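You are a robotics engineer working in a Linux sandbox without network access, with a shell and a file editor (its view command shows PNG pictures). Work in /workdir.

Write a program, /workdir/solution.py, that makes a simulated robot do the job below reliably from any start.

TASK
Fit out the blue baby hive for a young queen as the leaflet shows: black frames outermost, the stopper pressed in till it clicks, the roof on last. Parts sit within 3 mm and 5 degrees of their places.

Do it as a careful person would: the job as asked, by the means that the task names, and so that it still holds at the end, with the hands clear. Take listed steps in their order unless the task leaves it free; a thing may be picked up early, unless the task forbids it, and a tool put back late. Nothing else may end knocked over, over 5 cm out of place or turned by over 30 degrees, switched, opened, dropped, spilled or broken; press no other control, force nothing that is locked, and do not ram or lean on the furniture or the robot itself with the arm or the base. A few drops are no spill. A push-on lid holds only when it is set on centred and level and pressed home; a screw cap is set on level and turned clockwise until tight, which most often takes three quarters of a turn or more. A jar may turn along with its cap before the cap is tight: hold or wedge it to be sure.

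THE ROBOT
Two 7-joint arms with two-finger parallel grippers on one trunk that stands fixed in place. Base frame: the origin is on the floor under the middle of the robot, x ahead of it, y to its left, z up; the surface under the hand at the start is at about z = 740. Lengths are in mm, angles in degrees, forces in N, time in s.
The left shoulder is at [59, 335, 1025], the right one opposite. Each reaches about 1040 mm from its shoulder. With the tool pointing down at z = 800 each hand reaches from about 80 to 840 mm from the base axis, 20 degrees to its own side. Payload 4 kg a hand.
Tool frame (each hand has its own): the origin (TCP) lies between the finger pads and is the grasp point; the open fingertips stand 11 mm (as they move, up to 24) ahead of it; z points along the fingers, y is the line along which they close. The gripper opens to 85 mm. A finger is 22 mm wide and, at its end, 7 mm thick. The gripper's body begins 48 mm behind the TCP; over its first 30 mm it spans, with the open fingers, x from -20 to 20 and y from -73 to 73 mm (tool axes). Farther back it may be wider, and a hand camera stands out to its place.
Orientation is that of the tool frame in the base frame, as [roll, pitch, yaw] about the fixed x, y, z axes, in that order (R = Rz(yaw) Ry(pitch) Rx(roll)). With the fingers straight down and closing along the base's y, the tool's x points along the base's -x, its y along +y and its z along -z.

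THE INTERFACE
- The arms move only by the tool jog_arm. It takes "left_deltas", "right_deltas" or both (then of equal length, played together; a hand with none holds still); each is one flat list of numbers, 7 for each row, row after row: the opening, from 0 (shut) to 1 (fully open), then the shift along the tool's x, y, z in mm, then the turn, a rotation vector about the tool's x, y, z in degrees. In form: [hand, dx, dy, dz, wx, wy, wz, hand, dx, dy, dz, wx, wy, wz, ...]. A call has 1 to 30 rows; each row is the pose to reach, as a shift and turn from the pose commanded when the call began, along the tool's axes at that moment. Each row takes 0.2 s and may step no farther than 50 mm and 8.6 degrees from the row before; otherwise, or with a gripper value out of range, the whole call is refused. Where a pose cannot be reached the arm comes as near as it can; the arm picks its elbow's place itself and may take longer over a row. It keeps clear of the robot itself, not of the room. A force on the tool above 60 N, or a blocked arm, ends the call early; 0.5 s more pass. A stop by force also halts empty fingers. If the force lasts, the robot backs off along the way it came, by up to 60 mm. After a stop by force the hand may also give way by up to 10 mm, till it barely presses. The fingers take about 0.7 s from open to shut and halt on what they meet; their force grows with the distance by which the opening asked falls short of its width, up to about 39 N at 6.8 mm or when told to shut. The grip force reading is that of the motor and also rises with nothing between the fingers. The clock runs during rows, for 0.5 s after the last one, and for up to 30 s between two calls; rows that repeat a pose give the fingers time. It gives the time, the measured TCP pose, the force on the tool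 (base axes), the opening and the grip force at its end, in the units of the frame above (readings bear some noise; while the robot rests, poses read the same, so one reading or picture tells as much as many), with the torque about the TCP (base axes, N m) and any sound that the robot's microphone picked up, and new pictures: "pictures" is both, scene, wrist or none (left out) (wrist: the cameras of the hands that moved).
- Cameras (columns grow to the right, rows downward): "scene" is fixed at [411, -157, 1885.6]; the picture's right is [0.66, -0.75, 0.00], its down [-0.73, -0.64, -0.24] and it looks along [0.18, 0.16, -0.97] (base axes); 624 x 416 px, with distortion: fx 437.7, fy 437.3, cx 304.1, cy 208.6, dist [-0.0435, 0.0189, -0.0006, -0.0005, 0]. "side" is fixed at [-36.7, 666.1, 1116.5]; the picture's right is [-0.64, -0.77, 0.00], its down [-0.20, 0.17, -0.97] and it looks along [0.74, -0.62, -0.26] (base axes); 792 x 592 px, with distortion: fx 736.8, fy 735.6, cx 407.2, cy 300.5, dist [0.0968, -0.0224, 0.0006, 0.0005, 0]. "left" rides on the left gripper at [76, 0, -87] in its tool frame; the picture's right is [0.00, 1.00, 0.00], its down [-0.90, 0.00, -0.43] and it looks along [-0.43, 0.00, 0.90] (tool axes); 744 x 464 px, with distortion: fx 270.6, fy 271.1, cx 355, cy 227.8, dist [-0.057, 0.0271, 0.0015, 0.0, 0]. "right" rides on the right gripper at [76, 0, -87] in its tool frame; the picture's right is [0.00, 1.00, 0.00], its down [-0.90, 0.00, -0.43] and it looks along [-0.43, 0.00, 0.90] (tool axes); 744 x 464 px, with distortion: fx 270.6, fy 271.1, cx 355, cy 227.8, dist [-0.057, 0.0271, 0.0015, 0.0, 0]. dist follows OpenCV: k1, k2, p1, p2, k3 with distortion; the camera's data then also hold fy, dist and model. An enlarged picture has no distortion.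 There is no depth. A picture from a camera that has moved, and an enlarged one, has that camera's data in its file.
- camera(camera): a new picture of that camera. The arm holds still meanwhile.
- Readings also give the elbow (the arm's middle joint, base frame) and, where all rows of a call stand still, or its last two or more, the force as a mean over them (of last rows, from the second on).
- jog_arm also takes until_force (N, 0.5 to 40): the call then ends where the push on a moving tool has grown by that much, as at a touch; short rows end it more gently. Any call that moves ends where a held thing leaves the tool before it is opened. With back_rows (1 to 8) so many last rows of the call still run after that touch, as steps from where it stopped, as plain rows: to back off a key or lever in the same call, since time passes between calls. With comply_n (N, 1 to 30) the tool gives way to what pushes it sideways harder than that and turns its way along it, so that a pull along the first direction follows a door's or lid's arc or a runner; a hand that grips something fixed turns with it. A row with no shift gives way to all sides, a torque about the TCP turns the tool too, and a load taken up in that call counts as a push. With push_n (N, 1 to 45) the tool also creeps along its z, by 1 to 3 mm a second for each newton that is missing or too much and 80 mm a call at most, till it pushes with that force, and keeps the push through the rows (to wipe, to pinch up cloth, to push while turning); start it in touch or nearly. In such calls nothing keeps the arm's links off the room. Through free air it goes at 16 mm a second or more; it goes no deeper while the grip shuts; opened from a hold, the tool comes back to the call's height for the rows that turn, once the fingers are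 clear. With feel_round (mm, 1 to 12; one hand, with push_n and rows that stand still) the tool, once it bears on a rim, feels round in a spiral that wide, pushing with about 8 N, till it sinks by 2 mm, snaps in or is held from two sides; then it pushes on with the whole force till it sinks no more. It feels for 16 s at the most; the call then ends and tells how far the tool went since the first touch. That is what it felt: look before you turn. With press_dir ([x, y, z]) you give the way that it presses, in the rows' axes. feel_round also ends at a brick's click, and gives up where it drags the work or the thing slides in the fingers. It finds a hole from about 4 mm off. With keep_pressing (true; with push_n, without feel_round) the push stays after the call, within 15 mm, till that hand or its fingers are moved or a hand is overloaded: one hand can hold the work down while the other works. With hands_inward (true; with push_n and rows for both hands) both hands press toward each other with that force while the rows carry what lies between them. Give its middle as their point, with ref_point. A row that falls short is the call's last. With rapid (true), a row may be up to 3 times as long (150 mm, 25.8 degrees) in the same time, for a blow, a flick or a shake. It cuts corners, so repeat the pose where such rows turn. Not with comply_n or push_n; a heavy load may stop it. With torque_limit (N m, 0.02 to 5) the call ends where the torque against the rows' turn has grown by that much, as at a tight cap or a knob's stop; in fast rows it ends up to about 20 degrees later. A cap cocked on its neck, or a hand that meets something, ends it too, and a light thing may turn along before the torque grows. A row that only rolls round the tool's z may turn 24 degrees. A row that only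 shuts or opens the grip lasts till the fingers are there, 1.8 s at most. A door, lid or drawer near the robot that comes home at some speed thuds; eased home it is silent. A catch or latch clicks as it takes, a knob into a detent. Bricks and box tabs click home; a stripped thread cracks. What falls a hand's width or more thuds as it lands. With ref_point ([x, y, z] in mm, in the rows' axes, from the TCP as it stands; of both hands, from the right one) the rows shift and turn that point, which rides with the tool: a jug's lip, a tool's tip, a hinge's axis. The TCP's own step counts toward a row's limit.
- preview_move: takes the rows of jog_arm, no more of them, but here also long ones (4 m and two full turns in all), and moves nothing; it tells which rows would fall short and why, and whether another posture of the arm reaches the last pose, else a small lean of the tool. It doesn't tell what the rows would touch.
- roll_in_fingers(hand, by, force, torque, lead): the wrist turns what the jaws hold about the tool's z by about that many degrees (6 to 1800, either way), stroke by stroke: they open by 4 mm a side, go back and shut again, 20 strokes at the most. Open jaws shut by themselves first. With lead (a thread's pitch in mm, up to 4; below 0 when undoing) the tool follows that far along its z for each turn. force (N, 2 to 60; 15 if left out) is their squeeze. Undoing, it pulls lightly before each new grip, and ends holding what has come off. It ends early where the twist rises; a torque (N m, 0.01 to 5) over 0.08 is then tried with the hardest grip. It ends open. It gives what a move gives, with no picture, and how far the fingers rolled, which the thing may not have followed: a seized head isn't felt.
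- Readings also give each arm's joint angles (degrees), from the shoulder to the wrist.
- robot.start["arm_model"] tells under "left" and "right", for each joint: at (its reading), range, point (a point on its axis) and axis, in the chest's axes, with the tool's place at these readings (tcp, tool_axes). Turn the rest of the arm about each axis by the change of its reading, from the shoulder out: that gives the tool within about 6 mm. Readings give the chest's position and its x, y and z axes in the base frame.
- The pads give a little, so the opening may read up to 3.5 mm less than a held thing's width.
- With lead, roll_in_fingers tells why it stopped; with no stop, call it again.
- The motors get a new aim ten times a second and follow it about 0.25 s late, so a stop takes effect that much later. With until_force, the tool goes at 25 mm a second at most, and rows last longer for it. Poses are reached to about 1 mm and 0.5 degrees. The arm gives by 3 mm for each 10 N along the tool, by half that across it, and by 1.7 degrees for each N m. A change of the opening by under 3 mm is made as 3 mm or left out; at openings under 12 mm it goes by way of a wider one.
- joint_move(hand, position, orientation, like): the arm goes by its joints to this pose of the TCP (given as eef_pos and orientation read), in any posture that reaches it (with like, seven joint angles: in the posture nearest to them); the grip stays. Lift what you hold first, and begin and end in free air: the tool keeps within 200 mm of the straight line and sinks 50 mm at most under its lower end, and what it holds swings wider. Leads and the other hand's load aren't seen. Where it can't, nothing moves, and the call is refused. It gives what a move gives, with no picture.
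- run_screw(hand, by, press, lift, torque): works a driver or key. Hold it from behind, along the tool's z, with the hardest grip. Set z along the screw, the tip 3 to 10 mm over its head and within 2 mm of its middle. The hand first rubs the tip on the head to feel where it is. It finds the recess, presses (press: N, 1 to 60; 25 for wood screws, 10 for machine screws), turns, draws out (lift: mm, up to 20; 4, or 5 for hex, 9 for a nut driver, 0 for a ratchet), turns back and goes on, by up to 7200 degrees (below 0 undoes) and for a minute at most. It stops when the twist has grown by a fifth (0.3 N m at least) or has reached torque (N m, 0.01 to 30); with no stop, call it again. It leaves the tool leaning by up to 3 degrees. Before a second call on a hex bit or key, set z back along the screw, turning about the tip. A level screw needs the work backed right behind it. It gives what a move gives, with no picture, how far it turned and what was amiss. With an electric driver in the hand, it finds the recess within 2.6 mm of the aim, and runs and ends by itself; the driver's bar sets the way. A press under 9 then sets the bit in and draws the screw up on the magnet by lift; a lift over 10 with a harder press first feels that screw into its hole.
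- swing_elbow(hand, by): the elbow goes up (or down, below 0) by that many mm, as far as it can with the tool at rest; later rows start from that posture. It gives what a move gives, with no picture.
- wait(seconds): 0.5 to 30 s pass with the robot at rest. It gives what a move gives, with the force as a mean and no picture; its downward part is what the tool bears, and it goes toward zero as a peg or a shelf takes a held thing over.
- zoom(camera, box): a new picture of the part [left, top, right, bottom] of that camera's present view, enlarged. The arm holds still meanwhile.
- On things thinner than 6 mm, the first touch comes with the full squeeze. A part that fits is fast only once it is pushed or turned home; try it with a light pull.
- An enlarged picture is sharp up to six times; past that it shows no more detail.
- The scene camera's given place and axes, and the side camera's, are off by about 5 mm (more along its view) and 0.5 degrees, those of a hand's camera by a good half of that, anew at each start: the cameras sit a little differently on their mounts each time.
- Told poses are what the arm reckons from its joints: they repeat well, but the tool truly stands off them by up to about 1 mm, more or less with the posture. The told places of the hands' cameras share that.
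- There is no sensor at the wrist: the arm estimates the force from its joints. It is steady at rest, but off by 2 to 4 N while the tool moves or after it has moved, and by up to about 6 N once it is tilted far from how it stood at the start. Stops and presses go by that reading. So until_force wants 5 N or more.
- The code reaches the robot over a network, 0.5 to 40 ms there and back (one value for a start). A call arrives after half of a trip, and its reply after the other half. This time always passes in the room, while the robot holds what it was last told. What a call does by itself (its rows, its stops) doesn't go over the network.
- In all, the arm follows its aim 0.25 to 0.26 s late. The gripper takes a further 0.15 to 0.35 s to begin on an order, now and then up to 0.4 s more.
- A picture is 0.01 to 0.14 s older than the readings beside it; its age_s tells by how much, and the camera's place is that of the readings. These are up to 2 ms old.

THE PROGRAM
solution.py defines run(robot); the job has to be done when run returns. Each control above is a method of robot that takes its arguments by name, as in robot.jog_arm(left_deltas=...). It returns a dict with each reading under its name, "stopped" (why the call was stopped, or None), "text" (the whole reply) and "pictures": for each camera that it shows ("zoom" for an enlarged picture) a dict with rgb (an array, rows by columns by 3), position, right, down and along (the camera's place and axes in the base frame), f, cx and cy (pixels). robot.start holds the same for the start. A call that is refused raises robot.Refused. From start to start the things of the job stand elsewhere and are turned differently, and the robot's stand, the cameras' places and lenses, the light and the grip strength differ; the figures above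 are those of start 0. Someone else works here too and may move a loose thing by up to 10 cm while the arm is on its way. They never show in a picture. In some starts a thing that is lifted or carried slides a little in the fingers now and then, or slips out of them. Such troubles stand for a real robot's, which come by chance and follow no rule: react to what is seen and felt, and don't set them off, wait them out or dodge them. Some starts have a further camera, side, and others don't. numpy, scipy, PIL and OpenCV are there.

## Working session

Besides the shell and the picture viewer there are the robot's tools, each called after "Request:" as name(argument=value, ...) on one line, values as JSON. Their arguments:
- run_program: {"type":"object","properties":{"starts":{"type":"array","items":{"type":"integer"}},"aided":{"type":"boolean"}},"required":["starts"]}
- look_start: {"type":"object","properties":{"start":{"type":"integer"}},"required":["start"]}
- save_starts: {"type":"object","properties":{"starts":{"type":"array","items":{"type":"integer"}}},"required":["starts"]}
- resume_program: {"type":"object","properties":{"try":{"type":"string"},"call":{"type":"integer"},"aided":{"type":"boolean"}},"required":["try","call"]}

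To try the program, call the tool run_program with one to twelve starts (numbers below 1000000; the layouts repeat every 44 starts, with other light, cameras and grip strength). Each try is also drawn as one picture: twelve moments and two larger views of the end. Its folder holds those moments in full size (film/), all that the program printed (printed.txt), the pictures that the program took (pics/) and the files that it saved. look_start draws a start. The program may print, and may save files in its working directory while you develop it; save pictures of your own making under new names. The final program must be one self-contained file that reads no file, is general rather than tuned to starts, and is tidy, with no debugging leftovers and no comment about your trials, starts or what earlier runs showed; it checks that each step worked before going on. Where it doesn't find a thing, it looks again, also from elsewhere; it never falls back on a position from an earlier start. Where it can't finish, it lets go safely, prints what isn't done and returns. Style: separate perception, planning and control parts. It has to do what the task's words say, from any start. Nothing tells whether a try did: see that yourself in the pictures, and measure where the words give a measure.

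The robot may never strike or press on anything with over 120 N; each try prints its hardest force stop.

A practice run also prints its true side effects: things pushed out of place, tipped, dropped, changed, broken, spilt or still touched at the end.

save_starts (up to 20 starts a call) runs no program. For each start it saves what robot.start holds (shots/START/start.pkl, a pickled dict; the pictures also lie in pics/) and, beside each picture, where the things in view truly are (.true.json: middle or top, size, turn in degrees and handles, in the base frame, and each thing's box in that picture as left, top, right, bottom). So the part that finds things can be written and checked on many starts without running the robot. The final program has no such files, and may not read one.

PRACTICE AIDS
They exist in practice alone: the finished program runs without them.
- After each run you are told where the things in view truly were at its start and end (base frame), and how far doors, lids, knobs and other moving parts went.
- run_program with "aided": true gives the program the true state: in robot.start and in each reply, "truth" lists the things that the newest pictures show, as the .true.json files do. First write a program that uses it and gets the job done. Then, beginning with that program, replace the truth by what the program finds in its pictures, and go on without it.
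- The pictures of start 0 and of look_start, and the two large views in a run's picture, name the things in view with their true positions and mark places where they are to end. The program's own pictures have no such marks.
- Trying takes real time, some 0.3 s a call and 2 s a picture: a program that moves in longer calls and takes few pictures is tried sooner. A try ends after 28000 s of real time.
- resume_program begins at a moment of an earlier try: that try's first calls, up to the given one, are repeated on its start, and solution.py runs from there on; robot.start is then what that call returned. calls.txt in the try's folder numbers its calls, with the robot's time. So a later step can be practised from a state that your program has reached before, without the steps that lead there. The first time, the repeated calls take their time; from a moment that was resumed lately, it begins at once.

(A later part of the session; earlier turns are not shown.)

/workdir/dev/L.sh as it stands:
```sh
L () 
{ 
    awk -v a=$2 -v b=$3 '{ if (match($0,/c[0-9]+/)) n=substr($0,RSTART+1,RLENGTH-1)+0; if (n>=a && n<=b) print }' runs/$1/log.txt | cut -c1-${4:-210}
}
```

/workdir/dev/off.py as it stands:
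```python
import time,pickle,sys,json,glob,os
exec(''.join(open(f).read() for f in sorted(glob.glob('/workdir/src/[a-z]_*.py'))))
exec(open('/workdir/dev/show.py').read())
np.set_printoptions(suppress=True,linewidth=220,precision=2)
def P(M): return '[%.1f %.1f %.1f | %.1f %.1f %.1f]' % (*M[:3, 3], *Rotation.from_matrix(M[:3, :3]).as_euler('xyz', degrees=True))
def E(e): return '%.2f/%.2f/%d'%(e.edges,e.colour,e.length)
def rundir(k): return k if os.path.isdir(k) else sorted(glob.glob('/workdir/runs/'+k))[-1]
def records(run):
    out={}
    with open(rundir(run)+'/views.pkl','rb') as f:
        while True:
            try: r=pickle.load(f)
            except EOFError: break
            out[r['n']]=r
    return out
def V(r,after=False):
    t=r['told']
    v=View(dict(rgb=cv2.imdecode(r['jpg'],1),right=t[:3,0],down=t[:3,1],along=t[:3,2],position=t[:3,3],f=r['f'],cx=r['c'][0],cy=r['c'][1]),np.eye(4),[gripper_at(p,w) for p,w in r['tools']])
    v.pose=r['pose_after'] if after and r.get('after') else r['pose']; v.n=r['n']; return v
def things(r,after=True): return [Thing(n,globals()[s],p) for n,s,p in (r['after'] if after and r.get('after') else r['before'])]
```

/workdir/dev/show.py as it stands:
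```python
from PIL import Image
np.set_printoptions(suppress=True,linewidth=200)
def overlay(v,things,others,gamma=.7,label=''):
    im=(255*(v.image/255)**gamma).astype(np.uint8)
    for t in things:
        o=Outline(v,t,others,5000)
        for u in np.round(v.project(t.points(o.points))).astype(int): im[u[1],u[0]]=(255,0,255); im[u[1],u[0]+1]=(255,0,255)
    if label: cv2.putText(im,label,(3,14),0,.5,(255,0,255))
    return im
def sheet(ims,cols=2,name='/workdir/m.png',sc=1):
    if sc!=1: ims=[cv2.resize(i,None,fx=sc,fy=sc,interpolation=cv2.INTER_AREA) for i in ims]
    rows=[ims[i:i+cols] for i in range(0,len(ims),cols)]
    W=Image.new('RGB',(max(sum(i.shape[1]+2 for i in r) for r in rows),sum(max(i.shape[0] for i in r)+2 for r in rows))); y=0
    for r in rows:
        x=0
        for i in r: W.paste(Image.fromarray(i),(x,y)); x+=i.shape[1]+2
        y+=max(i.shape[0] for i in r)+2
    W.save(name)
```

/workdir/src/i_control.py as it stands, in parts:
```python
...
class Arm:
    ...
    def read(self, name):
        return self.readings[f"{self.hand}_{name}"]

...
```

Request:
run_program(starts=[132,134,135,137,138,140,141,143,145,146,149,151], aided=true)

```text
start 132: the program ran to its end; ended at 1044 s after 629 calls; force stops 0; side effects: none; picture: runs/037_start132/film.png
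truly, at the start (base frame, mm): baby hive middle [741.0, -48.0, 797.0], turned -99.0 degrees; queen excluder middle [591.0, 347.0, 796.0], turned -86.0 degrees; feeder middle [586.0, 415.0, 796.0], turned -86.0 degrees; fondant block middle [643.0, 197.0, 784.0], turned -86.0 degrees; entrance slide middle [630.0, 278.0, 774.0], turned -86.0 degrees; fondant block middle [573.0, 191.0, 784.0], turned -86.0 degrees; vent slide middle [560.0, 272.0, 774.0], turned -86.0 degrees; foundation frame middle [748.0, 365.0, 800.0], turned -86.0 degrees; comb frame middle [745.0, 415.0, 800.0], turned -86.0 degrees; comb frame middle [756.0, 266.0, 800.0], turned -86.0 degrees; comb frame middle [760.0, 216.0, 800.0], turned -86.0 degrees; foundation frame middle [752.0, 315.0, 800.0], turned -86.0 degrees; inner cover middle [591.0, -343.0, 759.0], turned -85.0 degrees; hive roof middle [751.0, -353.0, 777.0], turned -85.0 degrees; feed hole stopper middle [605.0, -494.0, 757.0], turned -85.0 degrees; comb board middle [675.0, 309.0, 787.0], turned -86.0 degrees
truly, at the end (base frame, mm): baby hive middle [711.0, -51.0, 797.0], turned -90.0 degrees; queen excluder middle [723.0, -125.0, 798.0], turned -90.0 degrees; feeder middle [722.0, -149.0, 798.0], turned -90.0 degrees; fondant block middle [700.0, -150.0, 790.0], turned -90.0 degrees; entrance slide middle [645.0, 9.0, 779.0], turned -90.0 degrees; fondant block middle [745.0, -150.0, 790.0], turned -90.0 degrees; vent slide middle [645.0, -110.0, 779.0], turned -90.0 degrees; foundation frame middle [721.0, -99.0, 804.0], turned -90.0 degrees; comb frame middle [722.0, 8.0, 804.0], turned -90.0 degrees; comb frame middle [721.0, -64.0, 804.0], turned -90.0 degrees; comb frame middle [721.0, -28.0, 804.0], turned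 -90.0 degrees; foundation frame middle [721.0, 45.0, 804.0], turned -90.0 degrees; inner cover middle [722.0, -51.0, 858.0], turned -90.0 degrees; hive roof middle [721.0, -51.0, 872.0], turned 90.0 degrees; feed hole stopper middle [722.0, -145.0, 857.0], turned -80.0 degrees; roof board middle [681.0, -360.0, 744.0], turned -85.0 degrees
! inspect True fondant block [ 0.57 -1.91  1.4  -2.47 -0.19 -0.3 ]
! feeder [ 1.2 -0.3] [1.6 0.9] [ 1.9 -2.2] slide
! feeder [-0.5  0.1] [-0.2  1.2] [-0.2 -0.4] False
! c479 the inner cover slipped out of the fingers
! located c509 v151 inner cover [ 592. -349.  759.] lean 0 err 1.7 tilt 0
Done: the hive is fitted out.

start 134: the program ran to its end; ended at 888 s after 551 calls; force stops 0; side effects: none; picture: runs/037_start134/film.png
truly, at the start (base frame, mm): baby hive middle [681.0, -47.0, 797.0], turned -99.0 degrees; queen excluder middle [594.0, 328.0, 796.0], turned -89.0 degrees; feeder middle [594.0, 396.0, 796.0], turned -89.0 degrees; fondant block middle [636.0, 175.0, 784.0], turned -89.0 degrees; entrance slide middle [628.0, 257.0, 774.0], turned -89.0 degrees; fondant block middle [566.0, 174.0, 784.0], turned -89.0 degrees; vent slide middle [558.0, 256.0, 774.0], turned -89.0 degrees; foundation frame middle [752.0, 336.0, 800.0], turned -89.0 degrees; comb frame middle [752.0, 386.0, 800.0], turned -89.0 degrees; comb frame middle [753.0, 236.0, 800.0], turned -89.0 degrees; comb frame middle [754.0, 186.0, 800.0], turned -89.0 degrees; foundation frame middle [753.0, 286.0, 800.0], turned -89.0 degrees; inner cover middle [617.0, -350.0, 759.0], turned -99.0 degrees; hive roof middle [769.0, -400.0, 777.0], turned -99.0 degrees; feed hole stopper middle [592.0, -499.0, 757.0], turned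 -99.0 degrees; comb board middle [675.0, 285.0, 787.0], turned -89.0 degrees
truly, at the end (base frame, mm): baby hive middle [681.0, -48.0, 797.0], turned -99.0 degrees; queen excluder middle [680.0, -122.0, 798.0], turned -99.0 degrees; feeder middle [676.0, -146.0, 798.0], turned -99.0 degrees; fondant block middle [655.0, -143.0, 790.0], turned -98.0 degrees; entrance slide middle [625.0, 22.0, 779.0], turned -99.0 degrees; fondant block middle [696.0, -150.0, 790.0], turned -99.0 degrees; vent slide middle [606.0, -96.0, 779.0], turned -99.0 degrees; foundation frame middle [707.0, 45.0, 804.0], turned -99.0 degrees; comb frame middle [701.0, 9.0, 804.0], turned -99.0 degrees; comb frame middle [695.0, -27.0, 804.0], turned -99.0 degrees; comb frame middle [689.0, -62.0, 804.0], turned -99.0 degrees; foundation frame middle [684.0, -97.0, 804.0], turned -99.0 degrees; inner cover middle [692.0, -49.0, 858.0], turned -100.0 degrees; hive roof middle [691.0, -50.0, 872.0], turned -99.0 degrees; feed hole stopper middle [676.0, -142.0, 857.0], turned -104.0 degrees
Done: the hive is fitted out.

start 135: the program ran to its end; ended at 978 s after 593 calls; force stops 0; side effects: none; picture: runs/037_start135/film.png
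truly, at the start (base frame, mm): baby hive middle [729.0, -22.0, 797.0], turned -102.0 degrees; queen excluder middle [601.0, 327.0, 796.0], turned -89.0 degrees; feeder middle [600.0, 396.0, 796.0], turned -89.0 degrees; fondant block middle [645.0, 174.0, 784.0], turned -89.0 degrees; entrance slide middle [636.0, 256.0, 774.0], turned -89.0 degrees; fondant block middle [575.0, 173.0, 784.0], turned -89.0 degrees; vent slide middle [566.0, 255.0, 774.0], turned -89.0 degrees; foundation frame middle [759.0, 337.0, 800.0], turned -89.0 degrees; comb frame middle [758.0, 387.0, 800.0], turned -89.0 degrees; comb frame middle [761.0, 237.0, 800.0], turned -89.0 degrees; comb frame middle [762.0, 187.0, 800.0], turned -89.0 degrees; foundation frame middle [760.0, 287.0, 800.0], turned -89.0 degrees; inner cover middle [618.0, -352.0, 759.0], turned -94.0 degrees; hive roof middle [774.0, -387.0, 777.0], turned -94.0 degrees; feed hole stopper middle [609.0, -502.0, 757.0], turned -94.0 degrees; comb board middle [682.0, 285.0, 787.0], turned -89.0 degrees
truly, at the end (base frame, mm): baby hive middle [691.0, -24.0, 797.0], turned -95.0 degrees; queen excluder middle [694.0, -99.0, 798.0], turned -95.0 degrees; feeder middle [693.0, -126.0, 798.0], turned -95.0 degrees; fondant block middle [673.0, -123.0, 790.0], turned -96.0 degrees; entrance slide middle [631.0, 41.0, 779.0], turned -95.0 degrees; fondant block middle [714.0, -128.0, 790.0], turned -95.0 degrees; vent slide middle [620.0, -77.0, 779.0], turned -95.0 degrees; foundation frame middle [697.0, -74.0, 804.0], turned -95.0 degrees; comb frame middle [704.0, -2.0, 804.0], turned -96.0 degrees; comb frame middle [708.0, 34.0, 804.0], turned -96.0 degrees; comb frame middle [700.0, -39.0, 804.0], turned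 -95.0 degrees; foundation frame middle [711.0, 70.0, 804.0], turned -95.0 degrees; inner cover middle [703.0, -25.0, 858.0], turned -96.0 degrees; hive roof middle [702.0, -26.0, 872.0], turned -95.0 degrees; feed hole stopper middle [694.0, -119.0, 857.0], turned -93.0 degrees
! feeder [-2.7  0.1] [-2.7  0.2] slide
! feeder [0.3 0.4] [-0.  -0.4] False
! feeder [0.3 1. ] [0.  0.2] [-1.4  1.9] slide
! feeder [1.8 0.8] [1.5 0. ] [0.5 1.5] False
Done: the hive is fitted out.

start 137: the program ran to its end; ended at 1105 s after 652 calls; force stops 0; side effects: none; picture: runs/037_start137/film.png
truly, at the start (base frame, mm): baby hive middle [736.0, -43.0, 797.0], turned -80.0 degrees; queen excluder middle [595.0, 329.0, 796.0], turned -85.0 degrees; feeder middle [589.0, 397.0, 796.0], turned -85.0 degrees; fondant block middle [648.0, 180.0, 784.0], turned -85.0 degrees; entrance slide middle [634.0, 261.0, 774.0], turned -85.0 degrees; fondant block middle [578.0, 173.0, 784.0], turned -85.0 degrees; vent slide middle [564.0, 255.0, 774.0], turned -85.0 degrees; foundation frame middle [752.0, 349.0, 800.0], turned -85.0 degrees; comb frame middle [747.0, 399.0, 800.0], turned -85.0 degrees; comb frame middle [760.0, 250.0, 800.0], turned -85.0 degrees; comb frame middle [765.0, 200.0, 800.0], turned -85.0 degrees; foundation frame middle [756.0, 299.0, 800.0], turned -85.0 degrees; inner cover middle [595.0, -334.0, 759.0], turned -92.0 degrees; hive roof middle [751.0, -365.0, 777.0], turned -92.0 degrees; feed hole stopper middle [588.0, -485.0, 757.0], turned -92.0 degrees; roof board middle [682.0, -363.0, 744.0], turned -92.0 degrees
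truly, at the end (base frame, mm): baby hive middle [700.0, -43.0, 797.0], turned -80.0 degrees; queen excluder middle [724.0, -113.0, 798.0], turned -80.0 degrees; feeder middle [728.0, -139.0, 798.0], turned -79.0 degrees; fondant block middle [706.0, -143.0, 790.0], turned -79.0 degrees; entrance slide middle [624.0, 4.0, 779.0], turned -80.0 degrees; fondant block middle [750.0, -135.0, 790.0], turned -81.0 degrees; vent slide middle [645.0, -113.0, 779.0], turned -80.0 degrees; foundation frame middle [694.0, 53.0, 804.0], turned -80.0 degrees; comb frame middle [713.0, -54.0, 804.0], turned -80.0 degrees; comb frame middle [700.0, 17.0, 804.0], turned -80.0 degrees; comb frame middle [705.0, -18.0, 804.0], turned -80.0 degrees; foundation frame middle [719.0, -89.0, 804.0], turned -80.0 degrees; inner cover middle [711.0, -40.0, 858.0], turned -80.0 degrees; hive roof middle [710.0, -41.0, 872.0], turned -79.0 degrees; feed hole stopper middle [727.0, -133.0, 857.0], turned -96.0 degrees; roof board middle [682.0, -363.0, 744.0], turned -92.0 degrees
! feeder [-2.  1.] [-3.5  1.2] slide
! feeder [1.4 0.2] [0.1 1. ] False
! inspect True fondant block [-0.72 -0.28 -2.69 -0.3   0.59  0.34]
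! feeder [0.4 1. ] [-0.6  1.9] [-0.5  0.8] slide
! feeder [ 0.9 -0.3] [-0.4  0.5] [ 0.3 -0.7] False
! c577 the roof slipped out of the fingers
! located c608 v173 roof [ 748. -365.  777.] lean 0 err 1.2 tilt 0
Done: the hive is fitted out.

start 138: the program ran to its end; ended at 856 s after 551 calls; force stops 0; side effects: none; picture: runs/037_start138/film.png
truly, at the start (base frame, mm): baby hive middle [767.0, -4.0, 797.0], turned -90.0 degrees; queen excluder middle [604.0, 339.0, 796.0], turned -87.0 degrees; feeder middle [601.0, 407.0, 796.0], turned -87.0 degrees; fondant block middle [651.0, 187.0, 784.0], turned -87.0 degrees; entrance slide middle [640.0, 269.0, 774.0], turned -87.0 degrees; fondant block middle [581.0, 184.0, 784.0], turned -87.0 degrees; vent slide middle [571.0, 266.0, 774.0], turned -87.0 degrees; foundation frame middle [761.0, 353.0, 800.0], turned -87.0 degrees; comb frame middle [759.0, 403.0, 800.0], turned -87.0 degrees; comb frame middle [766.0, 253.0, 800.0], turned -87.0 degrees; comb frame middle [769.0, 203.0, 800.0], turned -87.0 degrees; foundation frame middle [764.0, 303.0, 800.0], turned -87.0 degrees; inner cover middle [602.0, -302.0, 759.0], turned -94.0 degrees; hive roof middle [758.0, -338.0, 777.0], turned -94.0 degrees; feed hole stopper middle [592.0, -453.0, 757.0], turned -94.0 degrees
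truly, at the end (base frame, mm): baby hive middle [675.0, 5.0, 797.0], turned -92.0 degrees; queen excluder middle [684.0, -69.0, 798.0], turned -92.0 degrees; feeder middle [683.0, -94.0, 798.0], turned -92.0 degrees; fondant block middle [661.0, -93.0, 790.0], turned -91.0 degrees; entrance slide middle [611.0, 67.0, 779.0], turned -92.0 degrees; fondant block middle [706.0, -94.0, 790.0], turned -92.0 degrees; vent slide middle [607.0, -52.0, 779.0], turned -92.0 degrees; foundation frame middle [684.0, -44.0, 804.0], turned -92.0 degrees; comb frame middle [688.0, 64.0, 804.0], turned -92.0 degrees; comb frame middle [688.0, 28.0, 804.0], turned -92.0 degrees; comb frame middle [687.0, -8.0, 804.0], turned -92.0 degrees; foundation frame middle [689.0, 100.0, 804.0], turned -92.0 degrees; inner cover middle [687.0, 5.0, 858.0], turned -92.0 degrees; hive roof middle [687.0, 4.0, 872.0], turned -92.0 degrees; feed hole stopper middle [684.0, -89.0, 857.0], turned -100.0 degrees
! hive again c49 left
! plan L own w21.0 ax0 cost 0.0 skew5 open43
Done: the hive is fitted out.

start 140: the program ran to its end; ended at 1045 s after 641 calls; force stops 0; side effects: none; picture: runs/037_start140/film.png
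truly, at the start (base frame, mm): baby hive middle [718.0, -9.0, 797.0], turned -82.0 degrees; queen excluder middle [607.0, 341.0, 796.0], turned -94.0 degrees; feeder middle [612.0, 409.0, 796.0], turned -94.0 degrees; fondant block middle [638.0, 185.0, 784.0], turned -94.0 degrees; entrance slide middle [636.0, 267.0, 774.0], turned -94.0 degrees; fondant block middle [568.0, 189.0, 784.0], turned -94.0 degrees; vent slide middle [566.0, 271.0, 774.0], turned -94.0 degrees; foundation frame middle [765.0, 337.0, 800.0], turned -94.0 degrees; comb frame middle [768.0, 387.0, 800.0], turned -94.0 degrees; comb frame middle [759.0, 237.0, 800.0], turned -94.0 degrees; comb frame middle [756.0, 187.0, 800.0], turned -94.0 degrees; foundation frame middle [762.0, 287.0, 800.0], turned -94.0 degrees; inner cover middle [592.0, -325.0, 759.0], turned -95.0 degrees; hive roof middle [747.0, -364.0, 777.0], turned -95.0 degrees; feed hole stopper middle [579.0, -476.0, 757.0], turned -95.0 degrees; comb board middle [684.0, 292.0, 787.0], turned -94.0 degrees
truly, at the end (base frame, mm): baby hive middle [637.0, -31.0, 797.0], turned -83.0 degrees; queen excluder middle [657.0, -103.0, 798.0], turned -83.0 degrees; feeder middle [661.0, -129.0, 798.0], turned -83.0 degrees; fondant block middle [640.0, -132.0, 790.0], turned -84.0 degrees; entrance slide middle [564.0, 20.0, 779.0], turned -83.0 degrees; fondant block middle [683.0, -125.0, 790.0], turned -84.0 degrees; vent slide middle [579.0, -98.0, 779.0], turned -83.0 degrees; foundation frame middle [636.0, 65.0, 804.0], turned -83.0 degrees; comb frame middle [645.0, -7.0, 804.0], turned -83.0 degrees; comb frame middle [640.0, 29.0, 804.0], turned -83.0 degrees; comb frame middle [649.0, -43.0, 804.0], turned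 -83.0 degrees; foundation frame middle [654.0, -79.0, 804.0], turned -82.0 degrees; inner cover middle [649.0, -31.0, 858.0], turned -83.0 degrees; hive roof middle [648.0, -31.0, 872.0], turned -83.0 degrees; feed hole stopper middle [660.0, -124.0, 857.0], turned -98.0 degrees; roof board middle [677.0, -358.0, 744.0], turned -95.0 degrees
! feeder [-0.9 -0.4] [-2.2  0. ] slide
! feeder [0.8 0.9] [-0.8  0.9] False
! c434 the vent slide slipped out of the fingers
! located c463 v136 vent slide [567. 272. 774.] lean 5 err 1.4 tilt 4
Done: the hive is fitted out.

start 141: the program ran to its end; ended at 934 s after 588 calls; force stops 0; side effects: none; picture: runs/037_start141/film.png
truly, at the start (base frame, mm): baby hive middle [734.0, -25.0, 797.0], turned -107.0 degrees; queen excluder middle [609.0, 330.0, 796.0], turned -92.0 degrees; feeder middle [612.0, 398.0, 796.0], turned -92.0 degrees; fondant block middle [643.0, 175.0, 784.0], turned -92.0 degrees; entrance slide middle [639.0, 257.0, 774.0], turned -92.0 degrees; fondant block middle [573.0, 177.0, 784.0], turned -92.0 degrees; vent slide middle [569.0, 260.0, 774.0], turned -92.0 degrees; foundation frame middle [767.0, 330.0, 800.0], turned -92.0 degrees; comb frame middle [769.0, 380.0, 800.0], turned -92.0 degrees; comb frame middle [763.0, 230.0, 800.0], turned -92.0 degrees; comb frame middle [761.0, 180.0, 800.0], turned -92.0 degrees; foundation frame middle [765.0, 280.0, 800.0], turned -92.0 degrees; inner cover middle [587.0, -322.0, 759.0], turned -91.0 degrees; hive roof middle [744.0, -350.0, 777.0], turned -91.0 degrees; feed hole stopper middle [584.0, -473.0, 757.0], turned -91.0 degrees; roof board middle [674.0, -349.0, 744.0], turned -91.0 degrees
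truly, at the end (base frame, mm): baby hive middle [704.0, -12.0, 797.0], turned -94.0 degrees; queen excluder middle [709.0, -86.0, 798.0], turned -94.0 degrees; feeder middle [709.0, -111.0, 798.0], turned -95.0 degrees; fondant block middle [688.0, -110.0, 790.0], turned -95.0 degrees; entrance slide middle [643.0, 52.0, 779.0], turned -94.0 degrees; fondant block middle [730.0, -113.0, 790.0], turned -93.0 degrees; vent slide middle [634.0, -66.0, 779.0], turned -94.0 degrees; foundation frame middle [712.0, -61.0, 804.0], turned -94.0 degrees; comb frame middle [717.0, 10.0, 804.0], turned -94.0 degrees; comb frame middle [720.0, 47.0, 804.0], turned -94.0 degrees; comb frame middle [714.0, -26.0, 804.0], turned -94.0 degrees; foundation frame middle [721.0, 82.0, 804.0], turned -94.0 degrees; inner cover middle [716.0, -13.0, 858.0], turned -94.0 degrees; hive roof middle [716.0, -13.0, 872.0], turned -94.0 degrees; feed hole stopper middle [709.0, -107.0, 857.0], turned -85.0 degrees; roof board middle [674.0, -349.0, 744.0], turned -91.0 degrees
! feeder [-1.1  0.5] [-2.7  0.4] slide
! feeder [ 0.5 -0.1] [-0.1 -0.1] False
Done: the hive is fitted out.

start 143: the program ran to its end; ended at 906 s after 556 calls; force stops 0; side effects: none; picture: runs/037_start143/film.png
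truly, at the start (base frame, mm): baby hive middle [757.0, -35.0, 797.0], turned -91.0 degrees; queen excluder middle [595.0, 333.0, 796.0], turned -87.0 degrees; feeder middle [592.0, 401.0, 796.0], turned -87.0 degrees; fondant block middle [642.0, 182.0, 784.0], turned -87.0 degrees; entrance slide middle [632.0, 263.0, 774.0], turned -87.0 degrees; fondant block middle [572.0, 178.0, 784.0], turned -87.0 degrees; vent slide middle [562.0, 260.0, 774.0], turned -87.0 degrees; foundation frame middle [752.0, 347.0, 800.0], turned -87.0 degrees; comb frame middle [750.0, 397.0, 800.0], turned -87.0 degrees; comb frame middle [757.0, 247.0, 800.0], turned -87.0 degrees; comb frame middle [760.0, 197.0, 800.0], turned -87.0 degrees; foundation frame middle [755.0, 297.0, 800.0], turned -87.0 degrees; inner cover middle [599.0, -340.0, 759.0], turned -86.0 degrees; hive roof middle [758.0, -354.0, 777.0], turned -86.0 degrees; feed hole stopper middle [609.0, -490.0, 757.0], turned -86.0 degrees
truly, at the end (base frame, mm): baby hive middle [727.0, -28.0, 797.0], turned -84.0 degrees; queen excluder middle [745.0, -101.0, 798.0], turned -84.0 degrees; feeder middle [748.0, -126.0, 798.0], turned -84.0 degrees; fondant block middle [727.0, -127.0, 790.0], turned -84.0 degrees; entrance slide middle [655.0, 24.0, 779.0], turned -84.0 degrees; fondant block middle [769.0, -124.0, 790.0], turned -84.0 degrees; vent slide middle [667.0, -94.0, 779.0], turned -84.0 degrees; foundation frame middle [728.0, 67.0, 804.0], turned -84.0 degrees; comb frame middle [731.0, 32.0, 804.0], turned -84.0 degrees; comb frame middle [735.0, -5.0, 804.0], turned -84.0 degrees; comb frame middle [738.0, -40.0, 804.0], turned -84.0 degrees; foundation frame middle [743.0, -76.0, 804.0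], turned -84.0 degrees; inner cover middle [738.0, -27.0, 858.0], turned -84.0 degrees; hive roof middle [738.0, -27.0, 872.0], turned 96.0 degrees; feed hole stopper middle [747.0, -121.0, 857.0], turned -87.0 degrees
Done: the hive is fitted out.

start 145: the program ran to its end; ended at 972 s after 605 calls; force stops 0; side effects: none; picture: runs/037_start145/film.png
truly, at the start (base frame, mm): baby hive middle [670.0, -22.0, 797.0], turned -61.0 degrees; queen excluder middle [599.0, 336.0, 796.0], turned -90.0 degrees; feeder middle [599.0, 404.0, 796.0], turned -90.0 degrees; fondant block middle [638.0, 182.0, 784.0], turned -90.0 degrees; entrance slide middle [632.0, 264.0, 774.0], turned -90.0 degrees; fondant block middle [568.0, 182.0, 784.0], turned -90.0 degrees; vent slide middle [562.0, 264.0, 774.0], turned -90.0 degrees; foundation frame middle [757.0, 342.0, 800.0], turned -90.0 degrees; comb frame middle [757.0, 392.0, 800.0], turned -90.0 degrees; comb frame middle [757.0, 242.0, 800.0], turned -90.0 degrees; comb frame middle [756.0, 192.0, 800.0], turned -90.0 degrees; foundation frame middle [757.0, 292.0, 800.0], turned -90.0 degrees; inner cover middle [596.0, -323.0, 759.0], turned -87.0 degrees; hive roof middle [755.0, -339.0, 777.0], turned -87.0 degrees; feed hole stopper middle [605.0, -474.0, 757.0], turned -87.0 degrees; roof board middle [685.0, -343.0, 744.0], turned -87.0 degrees
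truly, at the end (base frame, mm): baby hive middle [650.0, -20.0, 797.0], turned -64.0 degrees; queen excluder middle [691.0, -82.0, 798.0], turned -64.0 degrees; feeder middle [703.0, -105.0, 798.0], turned -64.0 degrees; fondant block middle [684.0, -114.0, 790.0], turned -63.0 degrees; entrance slide middle [564.0, 5.0, 779.0], turned -64.0 degrees; fondant block middle [721.0, -95.0, 790.0], turned -64.0 degrees; vent slide middle [616.0, -102.0, 779.0], turned -64.0 degrees; foundation frame middle [618.0, 70.0, 804.0], turned -64.0 degrees; comb frame middle [665.0, -27.0, 804.0], turned -64.0 degrees; comb frame middle [634.0, 37.0, 804.0], turned -64.0 degrees; comb frame middle [649.0, 5.0, 804.0], turned -64.0 degrees; foundation frame middle [682.0, -59.0, 804.0], turned -64.0 degrees; inner cover middle [659.0, -15.0, 858.0], turned -64.0 degrees; hive roof middle [659.0, -15.0, 872.0], turned -64.0 degrees; feed hole stopper middle [700.0, -99.0, 857.0], turned -96.0 degrees
! feeder [-1.  -0.2] [-1.1  0.7] slide
! feeder [0.8 0.3] [0.2 0.3] False
! feeder [0.8 1.2] [0.2 1.2] [1.1 2.2] slide
! feeder [-0.1 -0.3] [-0.8 -0.4] [-0.1  0.9] False
Done: the hive is fitted out.

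start 146: the program ran to its end; ended at 921 s after 563 calls; force stops 0; side effects: none; picture: runs/037_start146/film.png
truly, at the start (base frame, mm): baby hive middle [752.0, 3.0, 797.0], turned -80.0 degrees; queen excluder middle [587.0, 350.0, 796.0], turned -89.0 degrees; feeder middle [586.0, 419.0, 796.0], turned -89.0 degrees; fondant block middle [630.0, 197.0, 784.0], turned -89.0 degrees; entrance slide middle [622.0, 279.0, 774.0], turned -89.0 degrees; fondant block middle [560.0, 196.0, 784.0], turned -89.0 degrees; vent slide middle [552.0, 278.0, 774.0], turned -89.0 degrees; foundation frame middle [745.0, 360.0, 800.0], turned -89.0 degrees; comb frame middle [744.0, 410.0, 800.0], turned -89.0 degrees; comb frame middle [747.0, 260.0, 800.0], turned -89.0 degrees; comb frame middle [748.0, 210.0, 800.0], turned -89.0 degrees; foundation frame middle [746.0, 310.0, 800.0], turned -89.0 degrees; inner cover middle [590.0, -310.0, 759.0], turned -92.0 degrees; hive roof middle [747.0, -341.0, 777.0], turned -92.0 degrees; feed hole stopper middle [584.0, -461.0, 757.0], turned -92.0 degrees; comb board middle [668.0, 308.0, 787.0], turned -89.0 degrees
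truly, at the end (base frame, mm): baby hive middle [699.0, 12.0, 797.0], turned -82.0 degrees; queen excluder middle [720.0, -60.0, 798.0], turned -82.0 degrees; feeder middle [724.0, -85.0, 798.0], turned -82.0 degrees; fondant block middle [704.0, -88.0, 790.0], turned -82.0 degrees; entrance slide middle [625.0, 62.0, 779.0], turned -82.0 degrees; fondant block middle [746.0, -82.0, 790.0], turned -83.0 degrees; vent slide middle [642.0, -56.0, 779.0], turned -82.0 degrees; foundation frame middle [696.0, 108.0, 804.0], turned -82.0 degrees; comb frame middle [707.0, 36.0, 804.0], turned -82.0 degrees; comb frame middle [702.0, 72.0, 804.0], turned -82.0 degrees; comb frame middle [712.0, 0.0, 804.0], turned -82.0 degrees; foundation frame middle [717.0, -35.0, 804.0], turned -82.0 degrees; inner cover middle [711.0, 14.0, 858.0], turned -82.0 degrees; hive roof middle [711.0, 14.0, 872.0], turned -82.0 degrees; feed hole stopper middle [723.0, -80.0, 857.0], turned -96.0 degrees; comb board middle [668.0, 308.0, 787.0], turned -89.0 degrees
! feeder [-0.6  0.5] [-2.5  0.7] slide
! feeder [0.8 0.3] [-0.5  0.6] False
Done: the hive is fitted out.

start 149: the program ran to its end; ended at 935 s after 573 calls; force stops 0; side effects: none; picture: runs/037_start149/film.png
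truly, at the start (base frame, mm): baby hive middle [735.0, -25.0, 797.0], turned -102.0 degrees; queen excluder middle [605.0, 328.0, 796.0], turned -90.0 degrees; feeder middle [605.0, 397.0, 796.0], turned -90.0 degrees; fondant block middle [645.0, 175.0, 784.0], turned -90.0 degrees; entrance slide middle [638.0, 257.0, 774.0], turned -90.0 degrees; fondant block middle [575.0, 175.0, 784.0], turned -90.0 degrees; vent slide middle [568.0, 257.0, 774.0], turned -90.0 degrees; foundation frame middle [763.0, 334.0, 800.0], turned -90.0 degrees; comb frame middle [763.0, 384.0, 800.0], turned -90.0 degrees; comb frame middle [763.0, 234.0, 800.0], turned -90.0 degrees; comb frame middle [763.0, 184.0, 800.0], turned -90.0 degrees; foundation frame middle [763.0, 284.0, 800.0], turned -90.0 degrees; inner cover middle [604.0, -322.0, 759.0], turned -86.0 degrees; hive roof middle [763.0, -335.0, 777.0], turned -86.0 degrees; feed hole stopper middle [614.0, -472.0, 757.0], turned -86.0 degrees
truly, at the end (base frame, mm): baby hive middle [697.0, -28.0, 797.0], turned -90.0 degrees; queen excluder middle [708.0, -102.0, 798.0], turned -90.0 degrees; feeder middle [708.0, -126.0, 798.0], turned -90.0 degrees; fondant block middle [688.0, -127.0, 790.0], turned -91.0 degrees; entrance slide middle [632.0, 32.0, 779.0], turned -90.0 degrees; fondant block middle [731.0, -127.0, 790.0], turned -92.0 degrees; vent slide middle [631.0, -87.0, 779.0], turned -90.0 degrees; foundation frame middle [708.0, 68.0, 804.0], turned -91.0 degrees; comb frame middle [708.0, -4.0, 804.0], turned -90.0 degrees; comb frame middle [709.0, 31.0, 804.0], turned -90.0 degrees; comb frame middle [708.0, -40.0, 804.0], turned -90.0 degrees; foundation frame middle [708.0, -76.0, 804.0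], turned -90.0 degrees; inner cover middle [708.0, -27.0, 858.0], turned -91.0 degrees; hive roof middle [708.0, -28.0, 872.0], turned 90.0 degrees; feed hole stopper middle [707.0, -121.0, 857.0], turned -78.0 degrees
Done: the hive is fitted out.

start 151: the program ran to its end; ended at 1042 s after 633 calls; force stops 0; side effects: none; picture: runs/037_start151/film.png
truly, at the start (base frame, mm): baby hive middle [718.0, -36.0, 797.0], turned -73.0 degrees; queen excluder middle [613.0, 338.0, 796.0], turned -94.0 degrees; feeder middle [618.0, 406.0, 796.0], turned -94.0 degrees; fondant block middle [640.0, 182.0, 784.0], turned -94.0 degrees; entrance slide middle [640.0, 264.0, 774.0], turned -94.0 degrees; fondant block middle [571.0, 187.0, 784.0], turned -94.0 degrees; vent slide middle [570.0, 269.0, 774.0], turned -94.0 degrees; foundation frame middle [771.0, 332.0, 800.0], turned -94.0 degrees; comb frame middle [774.0, 382.0, 800.0], turned -94.0 degrees; comb frame middle [763.0, 232.0, 800.0], turned -94.0 degrees; comb frame middle [759.0, 182.0, 800.0], turned -94.0 degrees; foundation frame middle [767.0, 282.0, 800.0], turned -94.0 degrees; inner cover middle [587.0, -335.0, 759.0], turned -89.0 degrees; hive roof middle [746.0, -357.0, 777.0], turned -89.0 degrees; feed hole stopper middle [591.0, -486.0, 757.0], turned -89.0 degrees; roof board middle [676.0, -358.0, 744.0], turned -89.0 degrees
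truly, at the end (base frame, mm): baby hive middle [677.0, -36.0, 797.0], turned -79.0 degrees; queen excluder middle [703.0, -107.0, 798.0], turned -79.0 degrees; feeder middle [707.0, -131.0, 798.0], turned -78.0 degrees; fondant block middle [687.0, -135.0, 790.0], turned -77.0 degrees; entrance slide middle [601.0, 9.0, 779.0], turned -79.0 degrees; fondant block middle [730.0, -127.0, 790.0], turned -76.0 degrees; vent slide middle [624.0, -108.0, 779.0], turned -79.0 degrees; foundation frame middle [670.0, 60.0, 804.0], turned -79.0 degrees; comb frame middle [690.0, -46.0, 804.0], turned -79.0 degrees; comb frame middle [676.0, 24.0, 804.0], turned -79.0 degrees; comb frame middle [683.0, -11.0, 804.0], turned -79.0 degrees; foundation frame middle [697.0, -81.0, 804.0], turned -79.0 degrees; inner cover middle [688.0, -34.0, 858.0], turned -79.0 degrees; hive roof middle [689.0, -35.0, 872.0], turned -79.0 degrees; feed hole stopper middle [706.0, -127.0, 857.0], turned -80.0 degrees; roof board middle [676.0, -358.0, 744.0], turned -89.0 degrees
! feeder [0.7 0.8] [0.4 2. ] slide
! feeder [-0.4  0.2] [-0.7  0.8] False
! c484 the inner cover slipped out of the fingers
! located c516 v151 inner cover [ 588. -334.  759.] lean 0 err 1.2 tilt 0
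Done: the hive is fitted out.
```

```bash
cd /workdir; python3 dev/err.py '037*'; . dev/L.sh; grep -n "inspect fondant" runs/037_start137/log.txt runs/037_start132/log.txt
```

```text
start132 14 parts; worst foundation 1.5 [-1.  -1.2 -0.3] | feeder 1.5 [-1.5 -0.3  0. ] | entrance 1.3 [-1.2 -0.4  0. ] | angle max 0.2 tilt 1
start134 14 parts; worst fondant 2.2 [-1.3 -1.7  0.5] | feeder 2.0 [-2.  -0.1  0. ] | fondant 1.8 [-1.5  0.7  0.5] | angle max 1.3 tilt 2
start135 14 parts; worst fondant 2.4 [0.7 2.2 0.5] | fondant 2.1 [ 1.9 -0.5  0.5] | feeder 1.9 [1.9 0.4 0. ] | angle max 0.7 tilt 2
start137 14 parts; worst comb 1.9 [-0.7 -1.7 -0.3] | entrance 1.3 [-0.6 -1.2  0. ] | queen 1.1 [-1.1  0.4  0. ] | angle max 1.1 tilt 1
start138 14 parts; worst fondant 1.8 [-1.5  0.9  0.5] | comb 1.5 [-0.4  1.4 -0.3] | comb 1.4 [-0.4  1.3 -0.3] | angle max 0.7 tilt 1
start140 14 parts; worst inner 1.8 [1.5 0.9 0.2] | fondant 1.5 [1.  1.  0.5] | hive 1.4 [ 1.4 -0.1  0. ] | angle max 1.4 tilt 1
start141 14 parts; worst fondant 1.7 [-0.7  1.5  0.5] | comb 1.4 [-0.9  1.1 -0.3] | queen 1.3 [-0.7 -1.1  0. ] | angle max 1.2 tilt 1
start143 14 parts; worst fondant 1.5 [-1.   1.   0.5] | comb 1.3 [ 0.1 -1.3 -0.3] | comb 1.2 [ 0.9 -0.7 -0.3] | angle max 0.2 tilt 2
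start145 14 parts; worst fondant 2.0 [-1.1 -1.5  0.5] | entrance 1.5 [-0.8 -1.3  0. ] | feed 1.3 [-1.1 -0.2  0.5] | angle max 1.3 tilt 1
start146 14 parts; worst fondant 1.8 [0.2 1.7 0.5] | entrance 1.3 [-1.  -0.7  0. ] | inner 1.2 [-0.3  1.2  0.2] | angle max 1.2 tilt 1
start149 14 parts; worst fondant 2.0 [-0.5  1.8  0.5] | feed 1.6 [-1.  -1.2  0.5] | feeder 1.5 [-1.5 -0.2  0. ] | angle max 2.1 tilt 2
start151 14 parts; worst hive 1.7 [1.4 1.  0. ] | fondant 1.4 [-0.5  1.2  0.5] | vent 1.4 [ 1.1 -0.8  0. ] | angle max 2.6 tilt 1
queen excluder     [-0.3 -0.2  0. ] [0.5 0.6 0. ] max 1.3
feeder             [-0.4 -0.   0. ] [1.  0.3 0. ] max 2.0
fondant block      [-0.3  0.4  0.5] [0.8 1.  0. ] max 2.4
entrance slide     [-0.8 -0.5  0. ] [0.4 0.5 0. ] max 1.6
vent slide         [ 0.2 -0.8  0. ] [0.4 0.1 0. ] max 1.4
foundation frame   [-0.4 -0.1 -0.3] [0.5 0.5 0. ] max 1.5
comb frame         [-0.1 -0.2 -0.3] [0.5 0.7 0. ] max 1.9
inner cover        [-0.2  0.4  0.2] [0.7 0.6 0. ] max 1.8
hive roof          [0.3 0.1 0. ] [0.6 0.8 0. ] max 1.7
feed hole stopper  [ 0.  -0.2  0.5] [0.7 0.5 0. ] max 1.6
runs/037_start137/log.txt:254:c184 v54 inspect fondant block True [-1.45  0.18  0.03 -0.23 -0.13  0.18]
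runs/037_start137/log.txt:274:c203 v57 inspect fondant block True [-1.2   0.82 -0.73  0.38 -0.68  0.68]
runs/037_start137/log.txt:336:c245 v68 inspect fondant block True [-0.72 -0.28 -2.69 -0.3   0.59  0.34]
runs/037_start137/log.txt:357:c264 v71 inspect fondant block True [-0.8  -0.37 -0.55  0.23  0.68 -0.05]
runs/037_start132/log.txt:235:c173 v50 inspect fondant block True [ 0.35  1.18  0.   -0.27  0.53 -0.13]
runs/037_start132/log.txt:289:c207 v61 inspect fondant block True [ 0.57 -1.91  1.4  -2.47 -0.19 -0.3 ]
runs/037_start132/log.txt:311:c227 v64 inspect fondant block True [ 0.31 -0.45  0.33 -0.33  0.08 -0.69]
```

View /workdir/runs/037_start138/film.png

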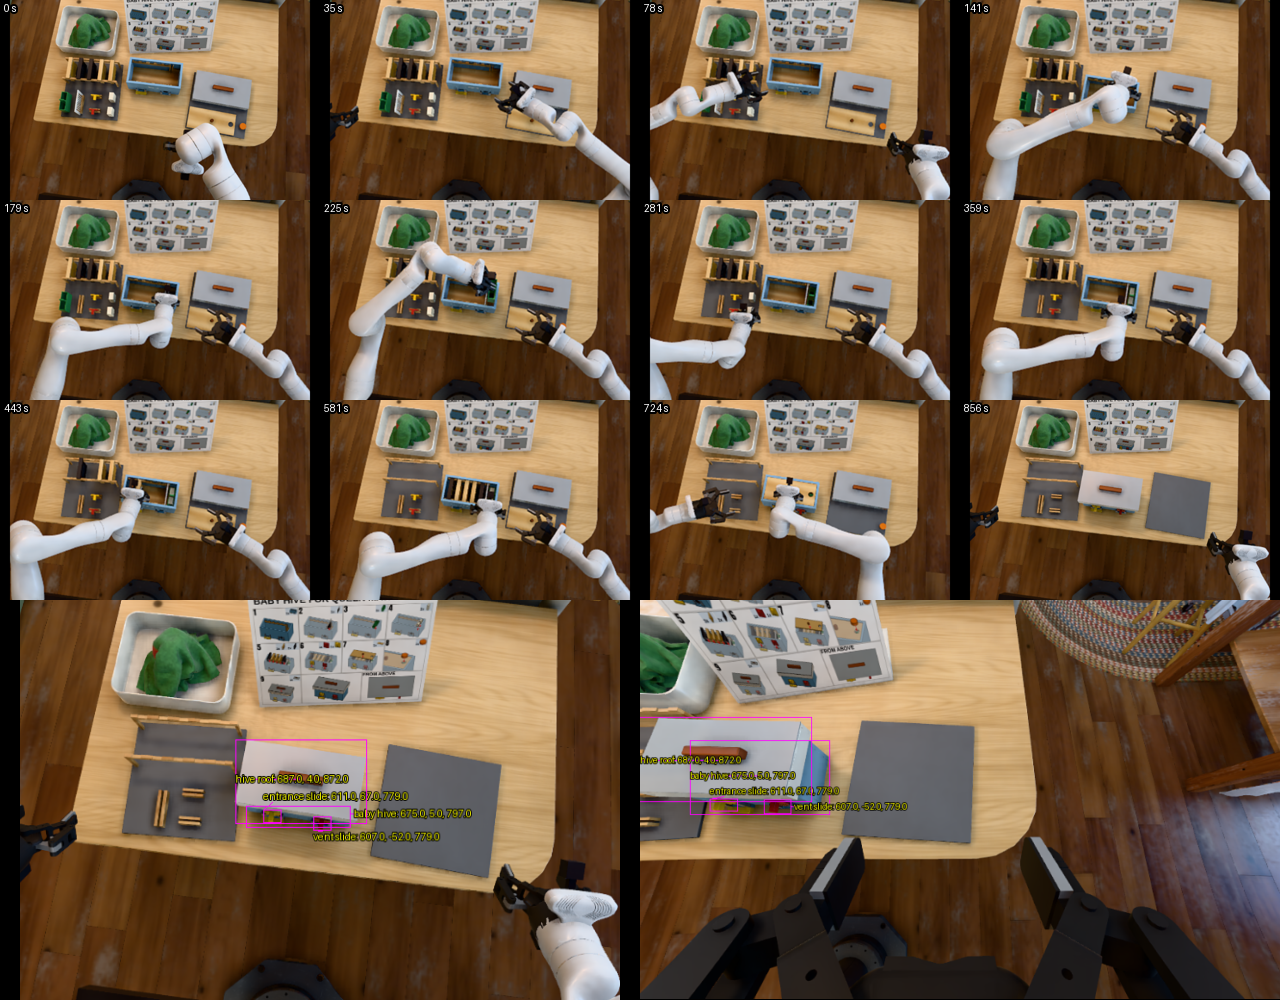

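```bash
cd /workdir; for r in 037_start146 037_start140 037_start138; do echo $r; python3 - <<EOF
exec(open('/workdir/dev/off.py').read())
last=None
for n,r in records('$r').items():
    h=[t for t in r['truth'] or [] if t['name']=='baby hive']
    if h:
        c=np.array(h[0]['centre'])
        if last is None or np.linalg.norm(c-last)>2.5: print('  v%d c%d'%(n,r['call']),c,h[0]['yaw']); last=c
EOF
grep -h "hive plan" runs/$r/log.txt; grep -E "jog_a.* w (9|10)\.[0-9] [0-9]{2}" runs/$r/log.txt | head -8 | cut -c1-90; done
```

```text
037_start146
  v1 c5 [752.   3. 797.] -80.0
  v5 c17 [698.  12. 797.] -82.0
c61 v19 hive plan [709.8 13.7 740.1 | 0.1 0.0 -82.3] -> [709.8 13.7 740.1 | 0.1 0.0 -82.3]
037_start140
  v1 c5 [718.  -9. 797.] -82.0
  v5 c17 [636. -31. 797.] -83.0
c61 v19 hive plan [647.4 -30.3 740.1 | 0.0 0.0 -83.4] -> [647.4 -30.3 740.1 | 0.0 0.0 -83.4]
037_start138
  v1 c5 [767.  -4. 797.] -90.0
  v15 c49 [675.   6. 797.] -92.0
c46 v14 hive plan [779.1 -4.7 740.0 | 0.0 -0.0 -89.9] -> [739.1 -4.7 740.0 | 0.0 -0.0 -86.9]
c55 v17 hive plan [686.5 4.3 740.0 | 0.1 -0.1 -91.8] -> [686.5 4.3 740.0 | 0.1 -0.1 -91.8]
```

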